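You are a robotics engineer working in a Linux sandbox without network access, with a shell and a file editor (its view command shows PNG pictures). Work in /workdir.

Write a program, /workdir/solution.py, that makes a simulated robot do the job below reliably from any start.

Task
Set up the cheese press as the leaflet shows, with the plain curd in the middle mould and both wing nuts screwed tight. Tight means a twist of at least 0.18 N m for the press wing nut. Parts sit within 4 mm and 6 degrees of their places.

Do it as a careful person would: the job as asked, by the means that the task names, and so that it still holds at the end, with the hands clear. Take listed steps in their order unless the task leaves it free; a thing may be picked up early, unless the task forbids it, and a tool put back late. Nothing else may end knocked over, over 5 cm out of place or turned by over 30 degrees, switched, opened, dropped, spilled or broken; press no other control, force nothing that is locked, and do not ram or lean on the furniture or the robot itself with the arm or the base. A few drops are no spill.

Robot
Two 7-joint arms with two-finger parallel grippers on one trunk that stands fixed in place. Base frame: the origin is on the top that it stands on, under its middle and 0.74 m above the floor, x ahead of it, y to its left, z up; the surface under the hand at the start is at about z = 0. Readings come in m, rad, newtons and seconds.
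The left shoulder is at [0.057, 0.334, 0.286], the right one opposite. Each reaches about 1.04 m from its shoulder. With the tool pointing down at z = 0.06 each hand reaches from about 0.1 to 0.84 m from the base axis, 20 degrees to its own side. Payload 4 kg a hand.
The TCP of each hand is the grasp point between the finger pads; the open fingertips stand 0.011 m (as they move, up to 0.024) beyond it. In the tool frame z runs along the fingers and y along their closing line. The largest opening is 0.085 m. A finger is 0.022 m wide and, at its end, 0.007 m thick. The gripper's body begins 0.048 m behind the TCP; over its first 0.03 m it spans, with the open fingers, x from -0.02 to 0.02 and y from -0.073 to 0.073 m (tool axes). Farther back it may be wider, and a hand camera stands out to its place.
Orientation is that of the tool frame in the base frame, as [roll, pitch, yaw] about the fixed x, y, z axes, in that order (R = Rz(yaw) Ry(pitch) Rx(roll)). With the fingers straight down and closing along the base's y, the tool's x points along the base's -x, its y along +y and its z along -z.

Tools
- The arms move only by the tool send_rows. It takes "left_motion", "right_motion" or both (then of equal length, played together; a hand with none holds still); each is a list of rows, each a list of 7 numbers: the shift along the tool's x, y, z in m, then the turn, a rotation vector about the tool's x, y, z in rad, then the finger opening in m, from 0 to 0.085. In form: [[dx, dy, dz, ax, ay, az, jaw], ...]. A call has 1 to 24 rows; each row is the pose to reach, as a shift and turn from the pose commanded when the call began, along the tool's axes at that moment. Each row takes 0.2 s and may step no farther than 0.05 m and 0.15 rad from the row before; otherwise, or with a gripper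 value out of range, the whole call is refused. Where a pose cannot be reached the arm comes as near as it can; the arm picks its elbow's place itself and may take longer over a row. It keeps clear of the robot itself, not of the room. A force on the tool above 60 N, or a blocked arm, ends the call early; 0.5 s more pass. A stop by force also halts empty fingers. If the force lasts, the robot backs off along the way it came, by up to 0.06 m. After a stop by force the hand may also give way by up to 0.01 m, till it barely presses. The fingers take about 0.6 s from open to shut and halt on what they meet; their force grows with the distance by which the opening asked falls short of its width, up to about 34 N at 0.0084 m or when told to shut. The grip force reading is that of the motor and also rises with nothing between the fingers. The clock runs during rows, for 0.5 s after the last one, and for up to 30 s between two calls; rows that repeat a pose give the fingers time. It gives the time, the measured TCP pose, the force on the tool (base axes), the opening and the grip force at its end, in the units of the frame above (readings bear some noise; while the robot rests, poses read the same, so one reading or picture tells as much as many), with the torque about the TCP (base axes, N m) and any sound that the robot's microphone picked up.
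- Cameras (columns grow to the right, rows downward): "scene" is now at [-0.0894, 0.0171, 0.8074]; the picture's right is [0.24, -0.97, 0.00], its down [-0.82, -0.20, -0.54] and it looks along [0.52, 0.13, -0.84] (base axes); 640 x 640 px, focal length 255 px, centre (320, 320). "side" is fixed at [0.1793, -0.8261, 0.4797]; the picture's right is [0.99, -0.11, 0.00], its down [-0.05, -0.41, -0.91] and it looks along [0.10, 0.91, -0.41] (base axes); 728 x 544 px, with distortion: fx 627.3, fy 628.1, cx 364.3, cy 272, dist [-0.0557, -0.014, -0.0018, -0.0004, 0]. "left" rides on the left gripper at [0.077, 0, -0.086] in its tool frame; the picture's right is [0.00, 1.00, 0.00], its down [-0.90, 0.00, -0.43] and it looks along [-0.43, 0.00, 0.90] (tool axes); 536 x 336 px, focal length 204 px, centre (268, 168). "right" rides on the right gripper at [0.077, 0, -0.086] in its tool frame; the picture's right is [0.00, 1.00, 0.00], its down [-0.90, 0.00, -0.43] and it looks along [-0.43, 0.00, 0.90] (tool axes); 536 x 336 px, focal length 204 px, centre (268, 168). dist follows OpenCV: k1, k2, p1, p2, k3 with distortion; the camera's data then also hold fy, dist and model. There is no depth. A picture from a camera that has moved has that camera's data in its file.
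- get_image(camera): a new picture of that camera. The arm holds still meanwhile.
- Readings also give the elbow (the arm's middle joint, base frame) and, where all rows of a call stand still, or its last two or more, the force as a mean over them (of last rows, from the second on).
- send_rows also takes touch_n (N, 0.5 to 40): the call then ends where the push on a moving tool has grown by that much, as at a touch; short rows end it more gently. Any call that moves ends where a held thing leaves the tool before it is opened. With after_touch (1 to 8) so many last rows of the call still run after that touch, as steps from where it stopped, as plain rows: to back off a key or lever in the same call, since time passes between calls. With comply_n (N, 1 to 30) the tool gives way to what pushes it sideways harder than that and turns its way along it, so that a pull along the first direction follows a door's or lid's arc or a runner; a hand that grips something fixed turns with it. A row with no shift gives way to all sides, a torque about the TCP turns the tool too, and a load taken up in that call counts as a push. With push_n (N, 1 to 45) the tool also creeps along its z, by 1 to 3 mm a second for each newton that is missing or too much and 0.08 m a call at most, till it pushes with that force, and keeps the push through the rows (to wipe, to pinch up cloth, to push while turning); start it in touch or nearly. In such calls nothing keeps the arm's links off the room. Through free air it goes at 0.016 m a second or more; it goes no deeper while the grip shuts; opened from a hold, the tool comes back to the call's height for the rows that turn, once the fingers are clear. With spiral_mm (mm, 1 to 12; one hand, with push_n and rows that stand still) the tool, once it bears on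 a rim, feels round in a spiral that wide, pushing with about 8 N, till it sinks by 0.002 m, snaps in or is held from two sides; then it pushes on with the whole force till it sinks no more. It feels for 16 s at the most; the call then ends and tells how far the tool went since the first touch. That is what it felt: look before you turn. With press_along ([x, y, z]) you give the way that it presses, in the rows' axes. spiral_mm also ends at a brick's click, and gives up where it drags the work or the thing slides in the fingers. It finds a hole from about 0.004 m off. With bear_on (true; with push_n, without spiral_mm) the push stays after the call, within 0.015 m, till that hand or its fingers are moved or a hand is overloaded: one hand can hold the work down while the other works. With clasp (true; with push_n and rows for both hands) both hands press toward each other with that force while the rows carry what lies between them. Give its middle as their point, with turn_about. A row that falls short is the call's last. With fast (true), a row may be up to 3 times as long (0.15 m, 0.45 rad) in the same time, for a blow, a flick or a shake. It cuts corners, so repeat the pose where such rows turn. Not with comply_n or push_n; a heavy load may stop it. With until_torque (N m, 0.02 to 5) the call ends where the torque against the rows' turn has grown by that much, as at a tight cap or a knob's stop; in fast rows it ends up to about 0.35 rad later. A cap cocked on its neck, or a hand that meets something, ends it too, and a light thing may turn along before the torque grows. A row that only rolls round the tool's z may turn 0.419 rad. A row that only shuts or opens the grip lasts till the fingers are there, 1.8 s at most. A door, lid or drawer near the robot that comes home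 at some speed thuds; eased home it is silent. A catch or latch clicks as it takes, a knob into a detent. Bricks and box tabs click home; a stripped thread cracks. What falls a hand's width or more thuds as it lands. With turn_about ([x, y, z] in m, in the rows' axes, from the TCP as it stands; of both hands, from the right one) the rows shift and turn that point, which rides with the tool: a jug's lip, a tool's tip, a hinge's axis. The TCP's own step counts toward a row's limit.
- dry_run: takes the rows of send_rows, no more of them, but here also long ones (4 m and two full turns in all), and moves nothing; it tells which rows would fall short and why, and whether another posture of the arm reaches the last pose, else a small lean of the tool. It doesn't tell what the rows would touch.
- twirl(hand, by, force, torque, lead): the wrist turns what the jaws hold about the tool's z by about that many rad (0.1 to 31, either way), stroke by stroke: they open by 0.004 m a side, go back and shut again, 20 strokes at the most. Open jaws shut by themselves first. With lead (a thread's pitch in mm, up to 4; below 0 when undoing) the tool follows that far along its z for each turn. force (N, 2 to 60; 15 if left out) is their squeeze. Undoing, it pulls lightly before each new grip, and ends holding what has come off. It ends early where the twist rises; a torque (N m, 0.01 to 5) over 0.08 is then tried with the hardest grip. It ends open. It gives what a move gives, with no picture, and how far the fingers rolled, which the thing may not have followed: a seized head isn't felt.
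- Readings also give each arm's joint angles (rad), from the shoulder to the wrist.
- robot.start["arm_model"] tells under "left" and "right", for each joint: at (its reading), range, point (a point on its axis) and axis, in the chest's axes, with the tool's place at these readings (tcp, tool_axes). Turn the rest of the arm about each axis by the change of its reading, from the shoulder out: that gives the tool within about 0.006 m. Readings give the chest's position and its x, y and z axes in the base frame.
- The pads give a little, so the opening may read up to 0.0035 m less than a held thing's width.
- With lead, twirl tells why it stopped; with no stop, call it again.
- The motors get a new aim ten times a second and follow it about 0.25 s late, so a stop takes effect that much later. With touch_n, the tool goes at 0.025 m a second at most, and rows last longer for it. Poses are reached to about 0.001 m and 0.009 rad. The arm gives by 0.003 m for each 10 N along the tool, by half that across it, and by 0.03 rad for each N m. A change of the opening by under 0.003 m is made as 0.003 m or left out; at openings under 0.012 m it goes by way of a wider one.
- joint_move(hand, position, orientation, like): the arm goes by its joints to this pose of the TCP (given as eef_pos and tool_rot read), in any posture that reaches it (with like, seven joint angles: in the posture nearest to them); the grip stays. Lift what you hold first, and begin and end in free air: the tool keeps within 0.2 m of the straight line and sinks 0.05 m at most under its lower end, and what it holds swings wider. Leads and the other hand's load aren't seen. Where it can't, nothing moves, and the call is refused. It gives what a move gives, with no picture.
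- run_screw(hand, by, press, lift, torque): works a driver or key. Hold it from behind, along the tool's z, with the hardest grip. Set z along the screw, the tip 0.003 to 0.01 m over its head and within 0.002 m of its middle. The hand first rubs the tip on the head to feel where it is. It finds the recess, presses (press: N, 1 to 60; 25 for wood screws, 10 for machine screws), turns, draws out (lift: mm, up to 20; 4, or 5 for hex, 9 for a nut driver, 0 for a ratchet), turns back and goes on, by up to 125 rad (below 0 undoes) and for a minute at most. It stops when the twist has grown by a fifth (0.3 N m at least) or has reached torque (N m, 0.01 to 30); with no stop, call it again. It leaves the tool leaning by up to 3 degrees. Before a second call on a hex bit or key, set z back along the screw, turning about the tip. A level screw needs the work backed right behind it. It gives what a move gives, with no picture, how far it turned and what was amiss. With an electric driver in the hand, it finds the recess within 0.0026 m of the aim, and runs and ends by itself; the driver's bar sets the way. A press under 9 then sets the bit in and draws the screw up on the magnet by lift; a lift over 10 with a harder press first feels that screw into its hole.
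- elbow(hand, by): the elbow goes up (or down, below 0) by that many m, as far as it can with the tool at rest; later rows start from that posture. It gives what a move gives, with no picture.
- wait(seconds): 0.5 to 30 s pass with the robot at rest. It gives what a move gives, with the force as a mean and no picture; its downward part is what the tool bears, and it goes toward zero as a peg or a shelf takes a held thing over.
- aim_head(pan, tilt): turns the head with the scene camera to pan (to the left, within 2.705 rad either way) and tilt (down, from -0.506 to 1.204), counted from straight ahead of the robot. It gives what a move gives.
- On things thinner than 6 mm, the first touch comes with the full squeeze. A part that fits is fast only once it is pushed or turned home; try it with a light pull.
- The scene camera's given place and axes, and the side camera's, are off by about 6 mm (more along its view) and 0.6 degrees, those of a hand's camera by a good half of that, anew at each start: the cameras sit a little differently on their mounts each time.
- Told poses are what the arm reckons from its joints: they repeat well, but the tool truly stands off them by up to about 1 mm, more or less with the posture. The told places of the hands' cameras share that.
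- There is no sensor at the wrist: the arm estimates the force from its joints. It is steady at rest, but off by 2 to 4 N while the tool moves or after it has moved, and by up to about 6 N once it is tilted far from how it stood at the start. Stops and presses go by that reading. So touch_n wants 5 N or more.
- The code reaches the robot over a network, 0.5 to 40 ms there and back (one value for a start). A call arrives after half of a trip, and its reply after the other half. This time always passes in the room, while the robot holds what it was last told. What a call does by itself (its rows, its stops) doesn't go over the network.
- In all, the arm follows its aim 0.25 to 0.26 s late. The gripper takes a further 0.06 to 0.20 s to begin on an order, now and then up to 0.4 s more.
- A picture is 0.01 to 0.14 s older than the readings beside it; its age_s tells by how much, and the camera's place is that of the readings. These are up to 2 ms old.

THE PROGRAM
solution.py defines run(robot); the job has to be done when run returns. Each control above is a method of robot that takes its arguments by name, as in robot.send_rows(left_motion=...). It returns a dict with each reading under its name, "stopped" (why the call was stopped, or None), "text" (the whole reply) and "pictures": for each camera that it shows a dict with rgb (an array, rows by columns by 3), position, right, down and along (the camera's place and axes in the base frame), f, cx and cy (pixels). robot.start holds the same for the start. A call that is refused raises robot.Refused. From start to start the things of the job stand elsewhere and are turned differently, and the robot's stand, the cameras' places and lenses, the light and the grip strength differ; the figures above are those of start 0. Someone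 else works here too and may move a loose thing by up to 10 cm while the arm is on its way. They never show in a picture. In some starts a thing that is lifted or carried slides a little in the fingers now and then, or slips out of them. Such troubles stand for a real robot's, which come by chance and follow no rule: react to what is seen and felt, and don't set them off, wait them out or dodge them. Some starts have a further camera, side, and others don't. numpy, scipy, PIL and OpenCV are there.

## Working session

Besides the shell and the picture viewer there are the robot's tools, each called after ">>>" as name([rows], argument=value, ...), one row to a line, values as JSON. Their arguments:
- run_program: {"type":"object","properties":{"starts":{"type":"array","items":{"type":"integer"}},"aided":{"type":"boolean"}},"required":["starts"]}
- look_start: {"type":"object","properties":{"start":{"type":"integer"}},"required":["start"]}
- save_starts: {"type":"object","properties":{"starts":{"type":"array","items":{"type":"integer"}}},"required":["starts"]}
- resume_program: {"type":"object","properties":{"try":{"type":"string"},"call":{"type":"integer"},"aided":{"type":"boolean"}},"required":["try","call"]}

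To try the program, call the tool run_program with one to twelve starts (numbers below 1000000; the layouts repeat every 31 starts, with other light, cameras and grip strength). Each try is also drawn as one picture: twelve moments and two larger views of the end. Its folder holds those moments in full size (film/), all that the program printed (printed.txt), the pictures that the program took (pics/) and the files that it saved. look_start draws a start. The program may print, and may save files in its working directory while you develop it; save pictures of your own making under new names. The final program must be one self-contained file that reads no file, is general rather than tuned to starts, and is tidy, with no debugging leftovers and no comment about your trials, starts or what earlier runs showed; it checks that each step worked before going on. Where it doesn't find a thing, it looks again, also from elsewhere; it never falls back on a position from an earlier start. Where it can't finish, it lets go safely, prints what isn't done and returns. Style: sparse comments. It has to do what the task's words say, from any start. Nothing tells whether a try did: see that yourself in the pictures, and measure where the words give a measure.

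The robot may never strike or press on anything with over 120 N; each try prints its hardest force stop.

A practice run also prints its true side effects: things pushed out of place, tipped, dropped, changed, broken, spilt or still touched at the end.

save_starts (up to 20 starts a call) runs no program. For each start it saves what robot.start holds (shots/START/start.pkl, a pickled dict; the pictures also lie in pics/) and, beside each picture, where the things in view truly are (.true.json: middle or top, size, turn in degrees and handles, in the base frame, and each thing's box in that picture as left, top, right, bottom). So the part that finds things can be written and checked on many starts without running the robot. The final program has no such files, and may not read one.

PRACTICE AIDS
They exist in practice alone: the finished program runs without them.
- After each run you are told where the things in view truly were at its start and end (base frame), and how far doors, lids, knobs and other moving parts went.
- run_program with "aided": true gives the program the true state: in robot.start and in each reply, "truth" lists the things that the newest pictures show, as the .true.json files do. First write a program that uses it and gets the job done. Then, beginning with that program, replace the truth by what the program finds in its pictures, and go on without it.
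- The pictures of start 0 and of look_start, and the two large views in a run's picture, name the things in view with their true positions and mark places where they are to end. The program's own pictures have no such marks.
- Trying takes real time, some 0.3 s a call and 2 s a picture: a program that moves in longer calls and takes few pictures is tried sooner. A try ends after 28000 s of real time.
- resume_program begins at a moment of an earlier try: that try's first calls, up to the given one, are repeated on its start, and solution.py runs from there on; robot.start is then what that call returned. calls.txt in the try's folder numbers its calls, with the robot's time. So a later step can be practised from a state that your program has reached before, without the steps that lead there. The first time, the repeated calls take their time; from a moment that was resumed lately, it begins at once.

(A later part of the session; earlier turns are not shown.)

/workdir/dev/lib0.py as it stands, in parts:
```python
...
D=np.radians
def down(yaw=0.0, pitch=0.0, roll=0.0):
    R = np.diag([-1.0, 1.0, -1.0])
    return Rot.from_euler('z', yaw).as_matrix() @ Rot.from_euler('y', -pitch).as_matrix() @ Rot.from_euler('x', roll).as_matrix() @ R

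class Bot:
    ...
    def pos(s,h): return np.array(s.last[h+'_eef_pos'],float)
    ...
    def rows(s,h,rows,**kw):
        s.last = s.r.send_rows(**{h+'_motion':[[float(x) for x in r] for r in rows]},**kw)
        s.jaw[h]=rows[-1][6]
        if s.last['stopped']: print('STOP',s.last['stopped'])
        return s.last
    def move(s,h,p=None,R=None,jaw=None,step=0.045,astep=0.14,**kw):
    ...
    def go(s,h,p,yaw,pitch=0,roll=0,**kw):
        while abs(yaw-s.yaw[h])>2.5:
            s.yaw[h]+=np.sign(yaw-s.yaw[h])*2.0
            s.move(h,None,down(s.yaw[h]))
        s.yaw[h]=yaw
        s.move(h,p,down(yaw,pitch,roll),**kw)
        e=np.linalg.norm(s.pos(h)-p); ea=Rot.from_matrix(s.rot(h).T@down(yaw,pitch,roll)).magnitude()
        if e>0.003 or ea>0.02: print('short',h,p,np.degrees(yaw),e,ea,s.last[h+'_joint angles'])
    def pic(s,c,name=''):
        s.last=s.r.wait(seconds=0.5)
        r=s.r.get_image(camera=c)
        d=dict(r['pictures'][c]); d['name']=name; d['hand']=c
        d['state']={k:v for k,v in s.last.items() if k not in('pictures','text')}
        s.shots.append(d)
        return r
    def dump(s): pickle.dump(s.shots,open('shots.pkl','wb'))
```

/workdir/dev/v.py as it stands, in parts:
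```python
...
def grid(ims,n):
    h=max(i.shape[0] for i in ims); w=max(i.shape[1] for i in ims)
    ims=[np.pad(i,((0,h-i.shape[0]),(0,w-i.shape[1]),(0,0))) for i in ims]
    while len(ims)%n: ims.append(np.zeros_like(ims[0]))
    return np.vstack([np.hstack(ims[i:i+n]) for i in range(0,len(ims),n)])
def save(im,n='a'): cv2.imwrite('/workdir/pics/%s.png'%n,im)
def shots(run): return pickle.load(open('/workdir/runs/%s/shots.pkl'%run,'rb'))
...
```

>>> run_program(starts=[28,31,43,36,69,112,24,147], aided=true)

```text
start 28: the program ran to its end; ended at 98 s after 97 calls; force stops 0; side effects: none; picture: runs/005_start28/film.png
truly, at the start (base frame, m): cheese press foot middle [0.38, -0.05, 0.088], turned -90.0 degrees; whey pan middle [0.495, 0.225, 0.014], turned -90.0 degrees; draining plate middle [0.405, 0.24, 0.016], turned -90.0 degrees; cheese mould middle [0.5, -0.243, 0.03], turned -90.0 degrees; chilli curd middle [0.387, -0.354, 0.021], turned 120.0 degrees; cheese follower middle [0.351, -0.271, 0.024], turned 0.0 degrees; cheese mould middle [0.495, -0.345, 0.03], turned -90.0 degrees; plain curd middle [0.401, -0.484, 0.02], turned 94.0 degrees; cheese follower middle [0.172, -0.343, 0.016], turned 27.0 degrees; cheese mould middle [0.495, -0.43, 0.03], turned -90.0 degrees; herb curd middle [0.415, -0.26, 0.021], turned -90.0 degrees; cheese follower middle [0.335, -0.43, 0.024], turned -90.0 degrees; wooden press bar middle [0.312, 0.22, 0.025], turned -90.0 degrees; red press bar middle [0.252, 0.22, 0.022], turned -90.0 degrees; press spring middle [0.204, -0.029, 0.008], turned 89.0 degrees; brass press washer middle [0.255, -0.246, 0.017], turned -90.0 degrees
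truly, at the end (base frame, m): cheese press foot middle [0.38, -0.05, 0.088], turned -90.0 degrees; whey pan middle [0.495, 0.225, 0.014], turned -90.0 degrees; draining plate middle [0.405, 0.24, 0.016], turned -90.0 degrees; cheese mould middle [0.5, -0.243, 0.03], turned -90.0 degrees; chilli curd middle [0.387, -0.354, 0.021], turned 120.0 degrees; cheese follower middle [0.351, -0.271, 0.024], turned 0.0 degrees; cheese mould middle [0.495, -0.345, 0.03], turned -90.0 degrees; plain curd middle [0.401, -0.484, 0.02], turned 94.0 degrees; cheese follower middle [0.172, -0.343, 0.016], turned 27.0 degrees; cheese mould middle [0.495, -0.43, 0.03], turned -90.0 degrees; herb curd middle [0.415, -0.26, 0.021], turned -90.0 degrees; cheese follower middle [0.335, -0.43, 0.024], turned -90.0 degrees; wooden press bar middle [0.312, 0.22, 0.025], turned -90.0 degrees; red press bar middle [0.252, 0.22, 0.022], turned -90.0 degrees; press spring middle [0.204, -0.029, 0.008], turned 89.0 degrees; brass press washer middle [0.255, -0.246, 0.017], turned -90.0 degrees
short right [ 0.38 -0.05  0.22] -90.0 0.029841079068961288 1.213230274941308 [1.374, 1.306, 2.1, 1.667, -1.227, 2.051, -3.053]
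short right [ 0.38 -0.17  0.22] -90.0 0.11828668564128422 1.2540607007659148 [1.37, 1.302, 2.101, 1.684, -1.225, 2.049, -3.054]
short right [0.38 0.04 0.22] -90.0 0.09916481230759225 1.2476311700096163 [1.374, 1.304, 2.103, 1.686, -1.223, 2.049, -3.063]
short right [ 0.38 -0.05  0.3 ] -90.0 0.08501876263507954 1.2476311700096163 [1.372, 1.304, 2.103, 1.689, -1.22, 2.047, -3.058]
short right [ 0.43 -0.05  0.22] -90.0 0.02340491401394161 1.2235128933401527 [1.365, 1.299, 2.098, 1.691, -1.222, 2.053, -3.06]
short right [ 0.33 -0.05  0.22] -90.0 0.07710382610480494 1.2062320215661024 [1.372, 1.302, 2.105, 1.703, -1.22, 2.047, -3.063]
short right [ 0.34 -0.05  0.22] -180.0 0.0672289372220028 2.7369708126607057 [1.372, 1.302, 2.105, 1.707, -1.22, 2.046, -3.06]
short right [ 0.38 -0.05  0.25] -90.0 0.04218874257429342 1.157383231107105 [1.37, 1.302, 2.107, 1.709, -1.218, 2.046, -3.065]
short left [ 0.34 -0.05  0.22] 180.0 0.007503332592921634 1.2008684086016028 [1.412, 0.421, 0.414, 1.688, 0.113, 0.981, 0.075]
short left [ 0.38 -0.05  0.25] 90.0 0.05621263203231106 0.48204715882612864 [1.412, 0.419, 0.414, 1.688, 0.115, 0.979, 0.075]
73.72636651992798

start 31: the program ran to its end; ended at 94 s after 97 calls; force stops 0; side effects: none; picture: runs/005_start31/film.png
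truly, at the start (base frame, m): cheese press foot middle [0.38, 0.1, 0.088], turned -90.0 degrees; whey pan middle [0.495, 0.375, 0.014], turned -90.0 degrees; draining plate middle [0.365, 0.468, 0.016], turned 106.0 degrees; cheese mould middle [0.434, -0.1, 0.03], turned 43.0 degrees; chilli curd middle [0.415, -0.195, 0.021], turned -90.0 degrees; cheese follower middle [0.335, -0.11, 0.024], turned -90.0 degrees; cheese mould middle [0.495, -0.195, 0.03], turned -90.0 degrees; plain curd middle [0.407, -0.338, 0.018], turned -106.0 degrees; cheese follower middle [0.18, -0.035, 0.016], turned -32.0 degrees; cheese mould middle [0.488, -0.29, 0.03], turned -17.0 degrees; herb curd middle [0.498, 0.06, 0.021], turned -129.0 degrees; cheese follower middle [0.318, -0.272, 0.024], turned 141.0 degrees; wooden press bar middle [0.181, 0.334, 0.007], turned 80.0 degrees; red press bar middle [0.252, 0.37, 0.022], turned -90.0 degrees; press spring middle [0.209, 0.032, 0.012], turned 117.0 degrees; brass press washer middle [0.255, -0.096, 0.017], turned -90.0 degrees
truly, at the end (base frame, m): cheese press foot middle [0.38, 0.1, 0.088], turned -90.0 degrees; whey pan middle [0.495, 0.375, 0.014], turned -90.0 degrees; draining plate middle [0.365, 0.468, 0.016], turned 106.0 degrees; cheese mould middle [0.434, -0.1, 0.03], turned 43.0 degrees; chilli curd middle [0.415, -0.195, 0.021], turned -90.0 degrees; cheese follower middle [0.335, -0.11, 0.024], turned -90.0 degrees; cheese mould middle [0.495, -0.195, 0.03], turned -90.0 degrees; plain curd middle [0.407, -0.338, 0.018], turned -106.0 degrees; cheese follower middle [0.18, -0.035, 0.016], turned -32.0 degrees; cheese mould middle [0.488, -0.29, 0.03], turned -17.0 degrees; herb curd middle [0.498,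 0.06, 0.021], turned -129.0 degrees; cheese follower middle [0.318, -0.272, 0.024], turned 141.0 degrees; wooden press bar middle [0.181, 0.334, 0.007], turned 80.0 degrees; red press bar middle [0.252, 0.37, 0.022], turned -90.0 degrees; press spring middle [0.209, 0.032, 0.012], turned 117.0 degrees; brass press washer middle [0.255, -0.096, 0.017], turned -90.0 degrees
short left [0.38 0.1  0.22] 90.0 0.02490261030494592 1.0242049876382218 [1.325, 1.309, 2.143, 1.766, -1.157, 2.051, -3.065]
short left [0.38 0.22 0.22] 90.0 0.11784693462284032 1.0873667838797276 [1.319, 1.304, 2.142, 1.784, -1.152, 2.047, -3.061]
short left [0.38 0.01 0.22] 90.0 0.09844780342902527 1.0867141270825509 [1.318, 1.3, 2.14, 1.791, -1.154, 2.046, -3.054]
short left [0.38 0.1  0.3 ] 90.0 0.08338836849345357 1.0758167784194768 [1.312, 1.299, 2.136, 1.785, -1.15, 2.051, -3.061]
short left [0.43 0.1  0.22] 90.0 0.027924362123421875 1.0551067346036056 [1.312, 1.299, 2.136, 1.787, -1.148, 2.049, -3.06]
short left [0.33 0.1  0.22] 90.0 0.07189582741717349 1.0333595722156956 [1.316, 1.299, 2.143, 1.806, -1.152, 2.046, -3.063]
short left [0.34 0.1  0.22] 180.0 0.06117098985630361 2.5529140349857684 [1.316, 1.297, 2.145, 1.81, -1.148, 2.044, -3.06]
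short left [0.38 0.1  0.25] 90.0 0.03864621585614819 0.9743497256308176 [1.314, 1.299, 2.145, 1.812, -1.148, 2.044, -3.065]
72.28260016441345

start 43: the program ran to its end; ended at 100 s after 97 calls; force stops 0; side effects: none; picture: runs/005_start43/film.png
truly, at the start (base frame, m): cheese press foot middle [0.33, 0.0, 0.088], turned -90.0 degrees; whey pan middle [0.445, 0.275, 0.014], turned -90.0 degrees; draining plate middle [0.355, 0.29, 0.016], turned -90.0 degrees; cheese mould middle [0.445, -0.21, 0.03], turned -90.0 degrees; chilli curd middle [0.365, -0.295, 0.021], turned -90.0 degrees; cheese follower middle [0.31, -0.197, 0.024], turned 176.0 degrees; cheese mould middle [0.464, -0.302, 0.03], turned -103.0 degrees; plain curd middle [0.365, -0.38, 0.021], turned -90.0 degrees; cheese follower middle [0.003, -0.098, 0.016], turned 118.0 degrees; cheese mould middle [0.452, -0.403, 0.03], turned -62.0 degrees; herb curd middle [0.375, -0.194, 0.021], turned -119.0 degrees; cheese follower middle [0.294, -0.333, 0.024], turned -52.0 degrees; wooden press bar middle [0.262, 0.27, 0.025], turned -90.0 degrees; red press bar middle [0.202, 0.27, 0.022], turned -90.0 degrees; press spring middle [0.196, 0.021, 0.02], turned -85.0 degrees; brass press washer middle [0.205, -0.196, 0.017], turned -90.0 degrees
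truly, at the end (base frame, m): cheese press foot middle [0.33, 0.0, 0.088], turned -90.0 degrees; whey pan middle [0.445, 0.275, 0.014], turned -90.0 degrees; draining plate middle [0.355, 0.29, 0.016], turned -90.0 degrees; cheese mould middle [0.445, -0.21, 0.03], turned -90.0 degrees; chilli curd middle [0.365, -0.295, 0.021], turned -90.0 degrees; cheese follower middle [0.31, -0.197, 0.024], turned 176.0 degrees; cheese mould middle [0.464, -0.302, 0.03], turned -103.0 degrees; plain curd middle [0.365, -0.38, 0.021], turned -90.0 degrees; cheese follower middle [0.003, -0.098, 0.016], turned 118.0 degrees; cheese mould middle [0.452, -0.403, 0.03], turned -62.0 degrees; herb curd middle [0.375, -0.194, 0.021], turned -119.0 degrees; cheese follower middle [0.294, -0.333, 0.024], turned -52.0 degrees; wooden press bar middle [0.262, 0.27, 0.025], turned -90.0 degrees; red press bar middle [0.202, 0.27, 0.022], turned -90.0 degrees; press spring middle [0.196, 0.021, 0.02], turned -85.0 degrees; brass press washer middle [0.205, -0.196, 0.017], turned -90.0 degrees
76.27082824707031

start 36: the program ran to its end; ended at 102 s after 97 calls; force stops 0; side effects: none; picture: runs/005_start36/film.png
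truly, at the start (base frame, m): cheese press foot middle [0.38, 0.0, 0.088], turned -90.0 degrees; whey pan middle [0.495, 0.275, 0.014], turned -90.0 degrees; draining plate middle [0.405, 0.29, 0.016], turned -90.0 degrees; cheese mould middle [0.494, -0.191, 0.03], turned 139.0 degrees; chilli curd middle [0.403, -0.324, 0.021], turned -136.0 degrees; cheese follower middle [0.479, -0.09, 0.024], turned 76.0 degrees; cheese mould middle [0.495, -0.295, 0.03], turned -90.0 degrees; plain curd middle [0.419, -0.435, 0.019], turned 99.0 degrees; cheese follower middle [0.317, -0.236, 0.024], turned 83.0 degrees; cheese mould middle [0.54, -0.437, 0.026], turned 118.0 degrees; herb curd middle [0.415, -0.21, 0.021], turned -90.0 degrees; cheese follower middle [0.332, -0.437, 0.022], turned -33.0 degrees; wooden press bar middle [0.312, 0.329, 0.023], turned 89.0 degrees; red press bar middle [0.252, 0.27, 0.022], turned -90.0 degrees; press spring middle [0.192, -0.036, 0.012], turned -95.0 degrees; brass press washer middle [0.255, -0.196, 0.017], turned -90.0 degrees
truly, at the end (base frame, m): cheese press foot middle [0.38, 0.0, 0.088], turned -90.0 degrees; whey pan middle [0.495, 0.275, 0.014], turned -90.0 degrees; draining plate middle [0.405, 0.29, 0.016], turned -90.0 degrees; cheese mould middle [0.494, -0.191, 0.03], turned 139.0 degrees; chilli curd middle [0.403, -0.324, 0.021], turned -136.0 degrees; cheese follower middle [0.479, -0.09, 0.024], turned 76.0 degrees; cheese mould middle [0.495, -0.295, 0.03], turned -90.0 degrees; plain curd middle [0.419, -0.435, 0.019], turned 99.0 degrees; cheese follower middle [0.317, -0.236, 0.024], turned 83.0 degrees; cheese mould middle [0.54, -0.437, 0.026], turned 118.0 degrees; herb curd middle [0.415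, -0.21, 0.021], turned -90.0 degrees; cheese follower middle [0.332, -0.437, 0.022], turned -33.0 degrees; wooden press bar middle [0.312, 0.329, 0.023], turned 89.0 degrees; red press bar middle [0.252, 0.27, 0.022], turned -90.0 degrees; press spring middle [0.192, -0.036, 0.012], turned -95.0 degrees; brass press washer middle [0.255, -0.196, 0.017], turned -90.0 degrees
76.2854597568512

start 69: the program ran to its end; ended at 101 s after 97 calls; force stops 0; side effects: none; picture: runs/005_start69/film.png
truly, at the start (base frame, m): cheese press foot middle [0.38, 0.0, 0.088], turned -90.0 degrees; whey pan middle [0.494, 0.343, 0.014], turned 91.0 degrees; draining plate middle [0.405, 0.29, 0.016], turned -90.0 degrees; cheese mould middle [0.485, -0.154, 0.03], turned 112.0 degrees; chilli curd middle [0.423, -0.279, 0.021], turned 7.0 degrees; cheese follower middle [0.335, -0.21, 0.024], turned -90.0 degrees; cheese mould middle [0.511, -0.263, 0.03], turned -142.0 degrees; plain curd middle [0.311, -0.439, 0.018], turned -120.0 degrees; cheese follower middle [0.341, -0.338, 0.024], turned 176.0 degrees; cheese mould middle [0.532, -0.347, 0.03], turned 1.0 degrees; herb curd middle [0.415, -0.21, 0.021], turned -90.0 degrees; cheese follower middle [0.128, -0.138, 0.016], turned 10.0 degrees; wooden press bar middle [0.196, 0.25, 0.007], turned -87.0 degrees; red press bar middle [0.252, 0.27, 0.022], turned -90.0 degrees; press spring middle [0.202, 0.009, 0.012], turned 72.0 degrees; brass press washer middle [0.255, -0.196, 0.017], turned -90.0 degrees
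truly, at the end (base frame, m): cheese press foot middle [0.38, 0.0, 0.088], turned -90.0 degrees; whey pan middle [0.494, 0.343, 0.014], turned 91.0 degrees; draining plate middle [0.405, 0.29, 0.016], turned -90.0 degrees; cheese mould middle [0.485, -0.154, 0.03], turned 112.0 degrees; chilli curd middle [0.423, -0.279, 0.021], turned 7.0 degrees; cheese follower middle [0.335, -0.21, 0.024], turned -90.0 degrees; cheese mould middle [0.511, -0.263, 0.03], turned -142.0 degrees; plain curd middle [0.311, -0.439, 0.018], turned -120.0 degrees; cheese follower middle [0.341, -0.338, 0.024], turned 176.0 degrees; cheese mould middle [0.532, -0.347, 0.03], turned 1.0 degrees; herb curd middle [0.415, -0.21, 0.021], turned -90.0 degrees; cheese follower middle [0.128, -0.138, 0.016], turned 10.0 degrees; wooden press bar middle [0.196, 0.25, 0.007], turned -87.0 degrees; red press bar middle [0.252, 0.27, 0.022], turned -90.0 degrees; press spring middle [0.202, 0.009, 0.012], turned 72.0 degrees; brass press washer middle [0.255, -0.196, 0.017], turned -90.0 degrees
short right [0.42 0.   0.22] 0.0 0.045914921321940645 0.1105855836026522 [3.06, -0.935, 1.621, 1.593, 0.824, 1.522, 1.66]
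short right [0.38 0.   0.22] -90.0 0.024909837414162302 1.2348153601310856 [3.061, -0.937, 1.6, 1.613, 0.859, 1.506, 1.3]
short right [0.43 0.   0.22] -90.0 0.028834874717952208 0.17961617418817463 [3.058, -1.011, 1.604, 1.389, 0.744, 1.56, 0.255]
short right [0.33 0.   0.22] -90.0 0.057836147866191776 0.3941792673325033 [3.06, -0.836, 1.663, 1.627, 0.792, 1.374, 0.106]
short right [0.34 0.   0.22] -180.0 0.04234678264047927 1.3048028801904052 [3.058, -0.925, 1.529, 1.66, 0.913, 1.452, -0.281]
short right [0.38 0.   0.25] -90.0 0.014453373308677811 0.2731896506444544 [3.063, -0.84, 1.637, 1.651, 0.824, 1.381, -0.194]
76.77080607414246

start 112: the program ran to its end; ended at 90 s after 97 calls; force stops 0; side effects: none; picture: runs/005_start112/film.png
truly, at the start (base frame, m): cheese press foot middle [0.33, 0.0, 0.088], turned -90.0 degrees; whey pan middle [0.445, 0.275, 0.014], turned -90.0 degrees; draining plate middle [0.355, 0.29, 0.016], turned -90.0 degrees; cheese mould middle [0.439, -0.171, 0.03], turned -134.0 degrees; chilli curd middle [0.365, -0.295, 0.021], turned -90.0 degrees; cheese follower middle [0.36, -0.223, 0.024], turned 68.0 degrees; cheese mould middle [0.445, -0.295, 0.03], turned -90.0 degrees; plain curd middle [0.295, -0.416, 0.021], turned 124.0 degrees; cheese follower middle [0.085, -0.238, 0.016], turned 32.0 degrees; cheese mould middle [0.469, -0.4, 0.03], turned 40.0 degrees; herb curd middle [0.439, -0.038, 0.021], turned -78.0 degrees; cheese follower middle [0.097, -0.156, 0.016], turned 134.0 degrees; wooden press bar middle [0.141, 0.301, 0.007], turned -89.0 degrees; red press bar middle [0.202, 0.27, 0.022], turned -90.0 degrees; press spring middle [0.199, -0.073, 0.02], turned 130.0 degrees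; brass press washer middle [0.205, -0.196, 0.017], turned -90.0 degrees
truly, at the end (base frame, m): cheese press foot middle [0.33, 0.0, 0.088], turned -90.0 degrees; whey pan middle [0.445, 0.275, 0.014], turned -90.0 degrees; draining plate middle [0.355, 0.29, 0.016], turned -90.0 degrees; cheese mould middle [0.439, -0.171, 0.03], turned -134.0 degrees; chilli curd middle [0.365, -0.295, 0.021], turned -90.0 degrees; cheese follower middle [0.36, -0.223, 0.024], turned 68.0 degrees; cheese mould middle [0.445, -0.295, 0.03], turned -90.0 degrees; plain curd middle [0.295, -0.416, 0.021], turned 124.0 degrees; cheese follower middle [0.085, -0.238, 0.016], turned 32.0 degrees; cheese mould middle [0.469, -0.4, 0.03], turned 40.0 degrees; herb curd middle [0.439, -0.038, 0.021], turned -78.0 degrees; cheese follower middle [0.097, -0.156, 0.016], turned 134.0 degrees; wooden press bar middle [0.141, 0.301, 0.007], turned -89.0 degrees; red press bar middle [0.202, 0.27, 0.022], turned -90.0 degrees; press spring middle [0.199, -0.073, 0.02], turned 130.0 degrees; brass press washer middle [0.205, -0.196, 0.017], turned -90.0 degrees
short right [0.33 0.   0.22] -90.0 0.03443399483069019 1.3612053010182448 [1.525, 1.311, 2.1, 1.658, -1.223, 2.051, -3.061]
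short right [ 0.33 -0.12  0.22] -90.0 0.121241948186261 1.4083646646234953 [1.522, 1.306, 2.098, 1.669, -1.223, 2.049, -3.058]
short right [0.33 0.09 0.22] -90.0 0.1005499378418505 1.400617069104596 [1.524, 1.307, 2.1, 1.676, -1.222, 2.047, -3.063]
short right [0.33 0.   0.3 ] -90.0 0.0879157551295557 1.399126054968779 [1.524, 1.304, 2.098, 1.682, -1.223, 2.046, -3.056]
short right [0.38 0.   0.22] -90.0 0.017762319668331625 1.3757403283602416 [1.522, 1.304, 2.1, 1.684, -1.223, 2.046, -3.061]
short right [0.28 0.   0.22] -90.0 0.08283725007507187 1.3709101553786163 [1.524, 1.304, 2.101, 1.689, -1.22, 2.046, -3.058]
short right [0.29 0.   0.22] -180.0 0.07320676198275675 2.896938116955407 [1.524, 1.302, 2.1, 1.698, -1.222, 2.044, -3.058]
short right [0.33 0.   0.25] -90.0 0.04608752542716951 1.3173053194934583 [1.522, 1.302, 2.101, 1.702, -1.22, 2.044, -3.063]
70.19811010360718

start 24: the program ran to its end; ended at 104 s after 97 calls; force stops 0; side effects: none; picture: runs/005_start24/film.png
truly, at the start (base frame, m): cheese press foot middle [0.38, 0.1, 0.088], turned -90.0 degrees; whey pan middle [0.495, 0.375, 0.014], turned -90.0 degrees; draining plate middle [0.405, 0.39, 0.016], turned -90.0 degrees; cheese mould middle [0.491, -0.072, 0.03], turned -97.0 degrees; chilli curd middle [0.371, -0.262, 0.021], turned -158.0 degrees; cheese follower middle [0.497, 0.016, 0.024], turned 8.0 degrees; cheese mould middle [0.486, -0.204, 0.03], turned -162.0 degrees; plain curd middle [0.394, -0.337, 0.019], turned -92.0 degrees; cheese follower middle [0.33, -0.337, 0.022], turned -71.0 degrees; cheese mould middle [0.526, -0.333, 0.027], turned 136.0 degrees; herb curd middle [0.4, -0.105, 0.021], turned -125.0 degrees; cheese follower middle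 [0.128, -0.145, 0.016], turned 154.0 degrees; wooden press bar middle [0.312, 0.37, 0.025], turned -90.0 degrees; red press bar middle [0.252, 0.37, 0.022], turned -90.0 degrees; press spring middle [0.151, 0.076, 0.012], turned 78.0 degrees; brass press washer middle [0.255, -0.096, 0.017], turned -90.0 degrees
truly, at the end (base frame, m): cheese press foot middle [0.38, 0.1, 0.088], turned -90.0 degrees; whey pan middle [0.495, 0.375, 0.014], turned -90.0 degrees; draining plate middle [0.405, 0.39, 0.016], turned -90.0 degrees; cheese mould middle [0.491, -0.072, 0.03], turned -97.0 degrees; chilli curd middle [0.371, -0.262, 0.021], turned -158.0 degrees; cheese follower middle [0.497, 0.016, 0.024], turned 8.0 degrees; cheese mould middle [0.486, -0.204, 0.03], turned -162.0 degrees; plain curd middle [0.394, -0.337, 0.019], turned -92.0 degrees; cheese follower middle [0.33, -0.337, 0.022], turned -71.0 degrees; cheese mould middle [0.526, -0.333, 0.027], turned 136.0 degrees; herb curd middle [0.4, -0.105, 0.021], turned -125.0 degrees; cheese follower middle [0.128, -0.145, 0.016], turned 154.0 degrees; wooden press bar middle [0.312, 0.37, 0.025], turned -90.0 degrees; red press bar middle [0.252, 0.37, 0.022], turned -90.0 degrees; press spring middle [0.151, 0.076, 0.012], turned 78.0 degrees; brass press washer middle [0.255, -0.096, 0.017], turned -90.0 degrees
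77.99795985221863

start 147: the program ran to its end; ended at 106 s after 97 calls; force stops 0; side effects: none; picture: runs/005_start147/film.png
truly, at the start (base frame, m): cheese press foot middle [0.33, 0.1, 0.088], turned -90.0 degrees; whey pan middle [0.445, 0.375, 0.014], turned -90.0 degrees; draining plate middle [0.355, 0.39, 0.016], turned -90.0 degrees; cheese mould middle [0.449, 0.076, 0.03], turned 167.0 degrees; chilli curd middle [0.365, -0.195, 0.021], turned -90.0 degrees; cheese follower middle [0.304, -0.104, 0.024], turned -105.0 degrees; cheese mould middle [0.445, -0.195, 0.03], turned -90.0 degrees; plain curd middle [0.31, -0.344, 0.017], turned 85.0 degrees; cheese follower middle [0.266, -0.181, 0.024], turned 176.0 degrees; cheese mould middle [0.461, -0.303, 0.03], turned -162.0 degrees; herb curd middle [0.432, -0.034, 0.021], turned -148.0 degrees; cheese follower middle [0.371, -0.291, 0.024], turned 99.0 degrees; wooden press bar middle [0.262, 0.37, 0.025], turned -90.0 degrees; red press bar middle [0.202, 0.37, 0.022], turned -90.0 degrees; press spring middle [0.184, 0.118, 0.02], turned 142.0 degrees; brass press washer middle [0.205, -0.096, 0.017], turned -90.0 degrees
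truly, at the end (base frame, m): cheese press foot middle [0.33, 0.1, 0.088], turned -90.0 degrees; whey pan middle [0.445, 0.375, 0.014], turned -90.0 degrees; draining plate middle [0.355, 0.39, 0.016], turned -90.0 degrees; cheese mould middle [0.449, 0.076, 0.03], turned 167.0 degrees; chilli curd middle [0.365, -0.195, 0.021], turned -90.0 degrees; cheese follower middle [0.304, -0.104, 0.024], turned -105.0 degrees; cheese mould middle [0.445, -0.195, 0.03], turned -90.0 degrees; plain curd middle [0.31, -0.344, 0.017], turned 85.0 degrees; cheese follower middle [0.266, -0.181, 0.024], turned 176.0 degrees; cheese mould middle [0.461, -0.303, 0.03], turned -162.0 degrees; herb curd middle [0.432, -0.034, 0.021], turned -148.0 degrees; cheese follower middle [0.371, -0.291, 0.024], turned 99.0 degrees; wooden press bar middle [0.262, 0.37, 0.025], turned -90.0 degrees; red press bar middle [0.202, 0.37, 0.022], turned -90.0 degrees; press spring middle [0.184, 0.118, 0.02], turned 142.0 degrees; brass press washer middle [0.205, -0.096, 0.017], turned -90.0 degrees
81.75187826156616
```

```bash
cd /workdir; ls runs; du -sh runs; df -h . | tail -1
```

```text
003_start3
004_start3
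005_start112
005_start147
005_start24
005_start28
005_start31
005_start36
005_start43
005_start69
317M	runs
/dev/vda        252G  1.9G   80G   3% /
```

```bash
cd /workdir; python3 -c "
from dev.v import *
for run in ('005_start28','005_start69','005_start43'):
  print(run)
  for s in shots(run):
    if s['hand']=='right' and s['name'] in('sur0','sur1','sur2','sur3','jaw85','cal0','cal1'): print(s['name'],s['state']['right_joint angles'],s['state']['right_elbow'])
S=[s for s in shots('005_start112') if s['name'].startswith('sur')]
save(grid([up(S[i]['rgb'][::-1,::-1,::-1][70:],1.0) for i in (4,5,1,0,7,6,2,3)],4))
"
```

```text
005_start28
sur0 [0.368, 0.675, 0.791, 1.332, -0.37, 1.566, -2.73] [0.3119, -0.241, 0.6111]
sur1 [0.853, 0.873, 1.086, 1.138, -0.724, 1.777, -3.058] [0.281, -0.0898, 0.5521]
sur2 [1.367, 0.709, 1.283, 1.721, -0.679, 1.705, -3.06] [0.126, -0.0589, 0.6012]
sur3 [0.963, 0.581, 1.333, 1.904, -0.375, 1.532, -2.597] [0.2033, -0.1419, 0.634]
jaw85 [1.414, 0.695, 1.408, 1.845, -0.634, 1.688, -2.941] [0.113, -0.061, 0.6053]
cal0 [1.457, 0.846, 1.522, 1.635, -0.85, 1.487, -3.012] [0.1081, -0.0138, 0.5601]
cal1 [1.374, 1.307, 2.1, 1.667, -1.227, 2.051, -3.054] [0.154, 0.0671, 0.3901]
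005_start69
sur0 [2.456, -0.956, 1.766, 1.339, 0.789, 1.768, 2.545] [0.332, -0.535, 0.5339]
sur1 [3.005, -0.983, 1.866, 1.143, 0.71, 1.735, 2.203] [0.405, -0.3642, 0.5239]
sur2 [2.934, -0.85, 1.737, 1.717, 0.429, 1.457, 1.848] [0.3679, -0.382, 0.5681]
sur3 [2.292, -0.867, 1.555, 1.904, 0.532, 1.616, 2.187] [0.2781, -0.5601, 0.563]
jaw85 [2.789, -0.799, 1.672, 1.852, 0.401, 1.414, 1.876] [0.343, -0.4209, 0.584]
cal0 [3.06, -0.934, 1.623, 1.595, 0.824, 1.52, 1.66] [0.3939, -0.3449, 0.5409]
cal1 [3.061, -0.937, 1.599, 1.613, 0.857, 1.504, 1.302] [0.3952, -0.345, 0.5399]
005_start43
sur0 [-0.614, 0.955, -1.323, 1.281, 0.77, 1.766, 2.55] [0.332, -0.5339, 0.5341]
sur1 [-0.077, 0.991, -1.258, 1.098, 0.71, 1.738, 2.187] [0.407, -0.3659, 0.521]
sur2 [-0.141, 0.86, -1.384, 1.669, 0.435, 1.464, 1.829] [0.37, -0.3848, 0.5648]
sur3 [-0.775, 0.876, -1.55, 1.847, 0.536, 1.625, 2.173] [0.28, -0.5619, 0.56]
jaw85 [-0.267, 0.819, -1.436, 1.792, 0.412, 1.426, 1.852] [0.35, -0.4208, 0.5782]
cal0 [0.126, 0.742, -1.223, 1.581, 0.709, 1.335, 1.696] [0.339, -0.304, 0.6]
cal1 [0.318, 0.496, -0.838, 1.686, 0.4, 1.138, 0.307] [0.2479, -0.2761, 0.6581]
```

View /workdir/pics/a.png

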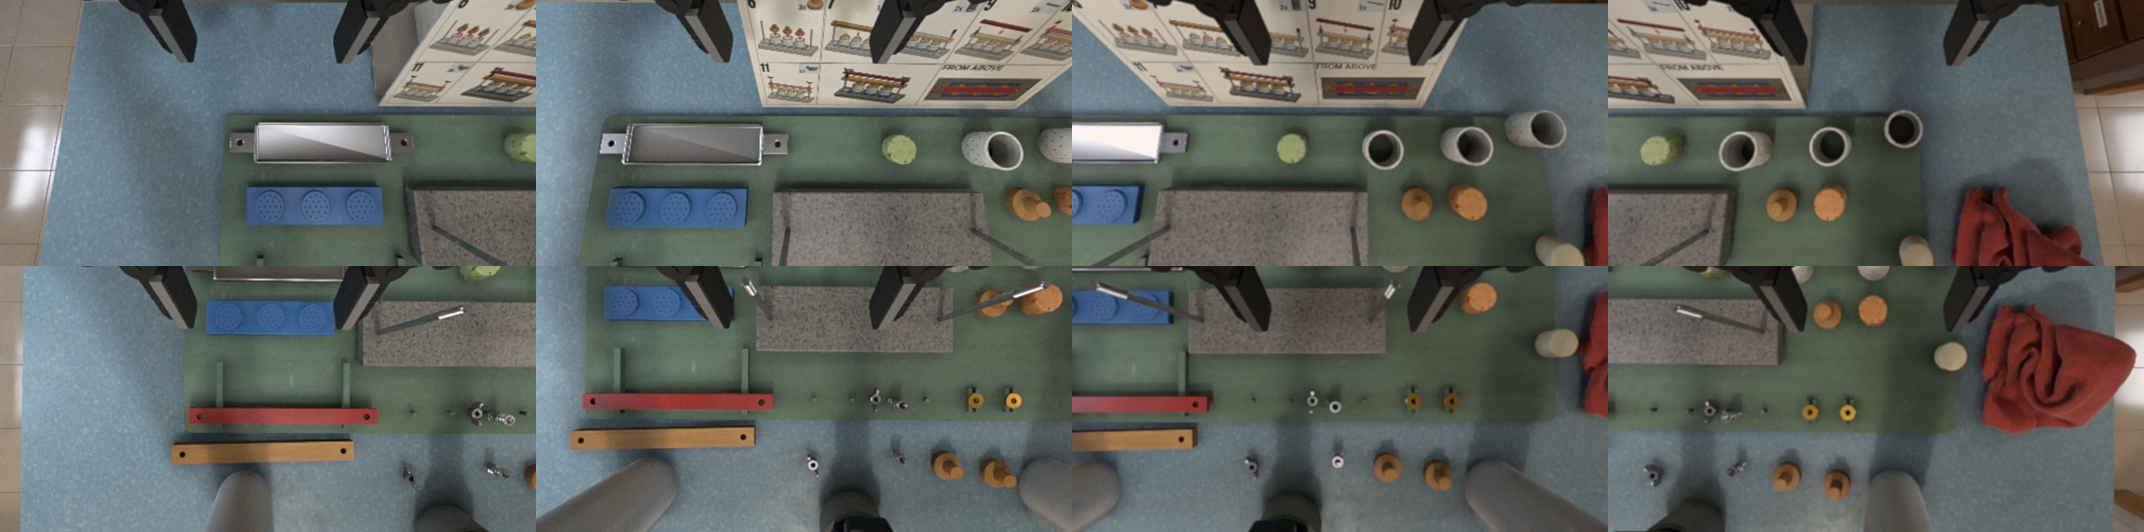

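View /workdir/runs/005_start112/film.png

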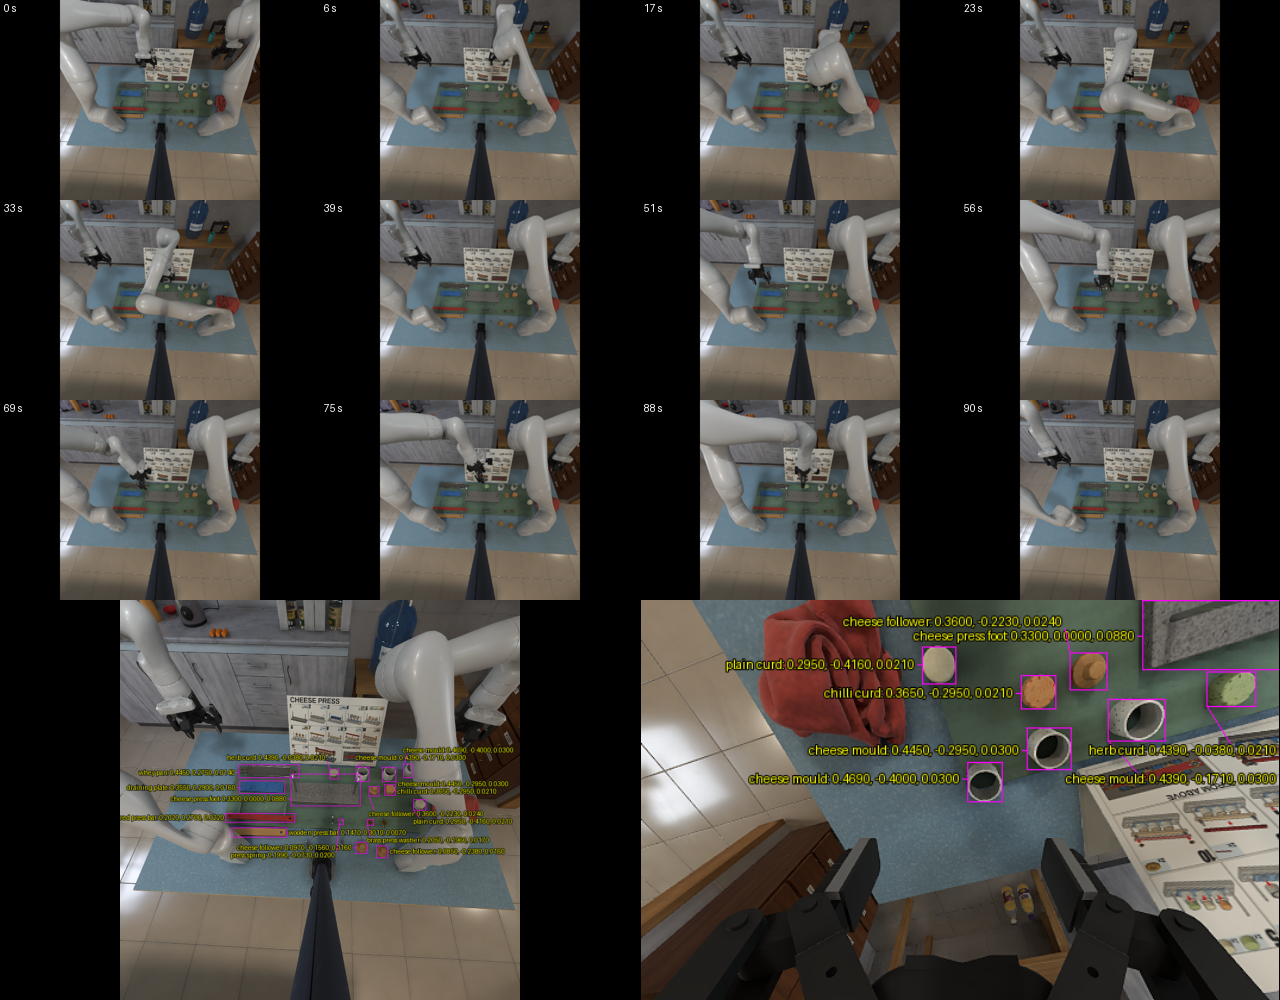

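>>> save_starts(starts=[31,69,112,100,101,102,103,104,105,106,107,108,109,110,111,500,501,502,90000,90001])

```text
shots/31: start.pkl, pics/000_scene.true.json, pics/000_right.true.json, pics/000_left.true.json, pics/000_side.true.json
shots/69: start.pkl, pics/000_scene.true.json, pics/000_right.true.json, pics/000_left.true.json, pics/000_side.true.json
shots/112: start.pkl, pics/000_scene.true.json, pics/000_right.true.json, pics/000_left.true.json, pics/000_side.true.json
shots/100: start.pkl, pics/000_scene.true.json, pics/000_right.true.json, pics/000_left.true.json, pics/000_side.true.json
shots/101: start.pkl, pics/000_scene.true.json, pics/000_right.true.json, pics/000_left.true.json, pics/000_side.true.json
shots/102: start.pkl, pics/000_scene.true.json, pics/000_right.true.json, pics/000_left.true.json, pics/000_side.true.json
shots/103: start.pkl, pics/000_scene.true.json, pics/000_right.true.json, pics/000_left.true.json, pics/000_side.true.json
shots/104: start.pkl, pics/000_scene.true.json, pics/000_right.true.json, pics/000_left.true.json, pics/000_side.true.json
shots/105: start.pkl, pics/000_scene.true.json, pics/000_right.true.json, pics/000_left.true.json, pics/000_side.true.json
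shots/106: start.pkl, pics/000_scene.true.json, pics/000_right.true.json, pics/000_left.true.json, pics/000_side.true.json
shots/107: start.pkl, pics/000_scene.true.json, pics/000_right.true.json, pics/000_left.true.json, pics/000_side.true.json
shots/108: start.pkl, pics/000_scene.true.json, pics/000_right.true.json, pics/000_left.true.json, pics/000_side.true.json
shots/109: start.pkl, pics/000_scene.true.json, pics/000_right.true.json, pics/000_left.true.json, pics/000_side.true.json
shots/110: start.pkl, pics/000_scene.true.json, pics/000_right.true.json, pics/000_left.true.json, pics/000_side.true.json
shots/111: start.pkl, pics/000_scene.true.json, pics/000_right.true.json, pics/000_left.true.json, pics/000_side.true.json
shots/500: start.pkl, pics/000_scene.true.json, pics/000_right.true.json, pics/000_left.true.json, pics/000_side.true.json
shots/501: start.pkl, pics/000_scene.true.json, pics/000_right.true.json, pics/000_left.true.json, pics/000_side.true.json
shots/502: start.pkl, pics/000_scene.true.json, pics/000_right.true.json, pics/000_left.true.json, pics/000_side.true.json
shots/90000: start.pkl, pics/000_scene.true.json, pics/000_right.true.json, pics/000_left.true.json, pics/000_side.true.json
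shots/90001: start.pkl, pics/000_scene.true.json, pics/000_right.true.json, pics/000_left.true.json, pics/000_side.true.json
```

```bash
cd /workdir; python3 -c "
import pickle,numpy as np,os
for s in sorted(map(int,os.listdir('shots'))):
    st=pickle.load(open(f'shots/{s}/start.pkl','rb'))
    for h,sg in(('left',1),('right',1)):
        q=np.array(st[h+'_joint angles'])
        if q[1]<0 or q[6]<1.5 or abs(q[0])>1.5 or q[2]>0.3: print(s,h,st[h+'_eef_pos'],q,st[h+'_elbow'])
        p=st['pictures'][h]
        if 'dist' in p or p['f']!=203.8 or p['rgb'].shape!=(336,536,3): print(s,'cam',p['f'])
    if 'side' not in st['pictures']: print(s,'noside',end=' ')
print()
print(np.array([pickle.load(open(f'shots/{s}/start.pkl','rb'))['left_eef_pos'] for s in os.listdir('shots')]).min(0))
for s in (69,500,90000):
  st=pickle.load(open(f'shots/{s}/start.pkl','rb')); print(st['arm_model']['right']['point'][:2],st['chest position'])
"
```

```text
2 right [0.5267, -0.4132, 0.3109] [ 0.415  0.52   1.009  1.363 -0.436  1.491 -2.578] [0.259, -0.251, 0.6479]
7 right [0.3768, -0.2637, 0.3373] [ 2.11  -0.546  1.293  1.754  0.524  1.555  2.271] [0.1781, -0.5078, 0.6481]
13 right [0.5381, -0.372, 0.2758] [ 0.476  0.545  0.948  1.426 -0.442  1.393 -2.662] [0.2609, -0.2349, 0.6431]
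17 left [0.4696, 0.2716, 0.2562] [ 2.402 -0.887  1.45   1.696  0.876  1.587  2.14 ] [0.305, 0.5389, 0.556]
20 right [0.4438, -0.4152, 0.3327] [ 0.67   0.34   1.239  1.578 -0.325  1.454 -2.552] [0.1808, -0.247, 0.6799]
25 right [0.431, -0.3314, 0.3095] [ 2.103 -0.663  1.433  1.702  0.656  1.55   2.419] [0.1979, -0.5429, 0.6212]
28 right [0.4133, -0.4707, 0.3326] [ 0.356  0.218  0.927  1.607 -0.176  1.405 -2.552] [0.1528, -0.304, 0.6962]
31 left [0.504, 0.3394, 0.2905] [ 0.691  0.497  1.129  1.52  -0.452  1.41  -2.676] [0.2239, 0.2059, 0.6531]
69 right [0.3736, -0.2675, 0.3458] [ 2.08  -0.534  1.272  1.738  0.508  1.574  2.292] [0.1709, -0.508, 0.6509]
103 right [0.375, -0.2663, 0.3441] [ 2.091 -0.536  1.281  1.74   0.511  1.571  2.288] [0.1731, -0.5071, 0.6509]
112 right [0.5515, -0.4225, 0.2691] [ 0.326  0.586  0.902  1.367 -0.456  1.401 -2.574] [0.287, -0.2609, 0.634]
90000 right [0.3692, -0.2753, 0.3597] [ 2.004 -0.487  1.255  1.712  0.463  1.59   2.361] [0.149, -0.5, 0.6601]
90001 right [0.5469, -0.4329, 0.2627] [ 0.311  0.586  0.904  1.391 -0.459  1.382 -2.546] [0.2878, -0.2651, 0.634]

[ 0.3408 -0.0122  0.2559]
[[0.06, -0.33, -0.1283], [0.0647, -0.3274, 0.0]] [0.0001, 0.0001, 0.2858]
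[[0.06, -0.33, -0.1283], [0.0577, -0.3348, 0.0]] [-0.0, -0.0, 0.2859]
[[0.06, -0.33, -0.1283], [0.0649, -0.3277, 0.0]] [-0.0001, 0.0001, 0.2856]
```

```bash
cd /workdir; cat > dev/ik.py <<'E'
SIDE = {'left': 1, 'right': -1}
UPPER, FORE, WRIST = 0.4208, 0.3143, 0.3095
def Rz(a): return Rot.from_euler('z', a).as_matrix()
def Ry(a): return Rot.from_euler('y', a).as_matrix()
def posture(hand, p, R, swivel=0.35):
    s = SIDE[hand]
    shoulder = np.array([0.06, 0.33 * s, 0.2858])
    v = p - WRIST * R[:, 2] - shoulder
    d = np.linalg.norm(v); u = v / d
    d = np.clip(d, 0.2, 0.734)
    a = (UPPER**2 - FORE**2 + d*d) / (2*d)
    up = np.array([0, 0, 1.]) - u[2]*u; up /= np.linalg.norm(up)
    up = Rot.from_rotvec(-s*swivel*u).apply(up)
    e = a*u + np.sqrt(UPPER**2 - a*a)*up
    n = np.cross(up, u)
    A = np.stack([np.cross(n, e/UPPER), n, e/UPPER], 1)
    q1, q2, q3 = Rot.from_matrix(A).as_euler('ZYZ')
    q4 = np.arccos((d*d - UPPER**2 - FORE**2)/(2*UPPER*FORE))
    q5, q6, q7 = Rot.from_matrix((A @ Ry(q4)).T @ R @ np.diag([-1., -1, 1])).as_euler('ZYZ')
    return np.array([-s*q1, q2, s*q3, q4, s*q5, q6, s*q7]), shoulder + e
E
cat dev/lib0.py dev/ik.py > solution.py; cat >> solution.py <<'E'

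def run(robot):
    b=Bot(robot)
    log=open('log.txt','w')
    def P(*a): print(*a,file=log,flush=True)
    def jm(h,p,yaw,pitch=0,sw=0.35):
        p=np.array(p,float); R=down(yaw,pitch); q,e=posture(h,p,R,sw)
        t0=b.last['time_s']; q0=b.last[h+'_joint angles']
        try:
            b.last=robot.joint_move(hand=h,position=p.tolist(),orientation=Rot.from_matrix(R).as_euler('xyz').tolist(),like=q.tolist())
            b.yaw[h]=yaw
            P(h,'from',q0,'want',np.round(q,2),'got',b.last[h+'_joint angles'],'dt %.1f'%(b.last['time_s']-t0),b.last['stopped'],b.pos(h))
        except robot.Refused as ex: P(h,'refused',q0,np.round(q,2),ex)
    for h in ('left','right'):
        s=SIDE[h]
        jm(h,[0.40,0.33*s,0.35],s*D(45))
        jm(h,[0.40,0.33*s,0.35],s*D(45))
    jm('right',[0.38,-0.05,0.30],D(-90),D(-25))
    jm('right',[0.38,-0.05,0.30],D(-250),D(-25))
    jm('right',[0.15,-0.15,0.30],D(-20),D(-25))
    jm('right',[0.40,-0.12,0.33],D(0),0)
    jm('left',[0.36,0.02,0.40],D(270),D(55))
    jm('left',[0.34,0.14,0.40],D(270),D(55))
    b.pic('left','hand0')
    b.move('right',R=down(D(-90))); b.pic('left','hand1')
    jm('left',[0.40,0.33,0.35],D(45))
    jm('right',[0.40,-0.33,0.35],D(-45))
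    b.go('left',[0.35,0.66,0.3],D(90))
    for j in (0.085,0.06,0.04,0.02,0.0):
        b.go('left',[0.35,0.66,0.034],D(90),jaw=j)
        b.last=robot.wait(seconds=0.5); f0=b.last['left_force']
        b.move('left',[0.35,0.66,0.0],step=0.002,touch_n=6)
        P(j,b.last['stopped'],b.pos('left'),f0,b.last['left_force'],b.last['left_grip_width'],b.last['time_s'])
        for k in range(3):
            b.rows('left',[[0,0,0.001 if k else 0,0,0,0,j]]*3); P('   ',b.pos('left'),b.last['left_force'],b.last['left_grip_width'])
    b.go('left',[0.35,0.66,0.2],D(90))
    b.dump()
E
```

```text
(no output)
```

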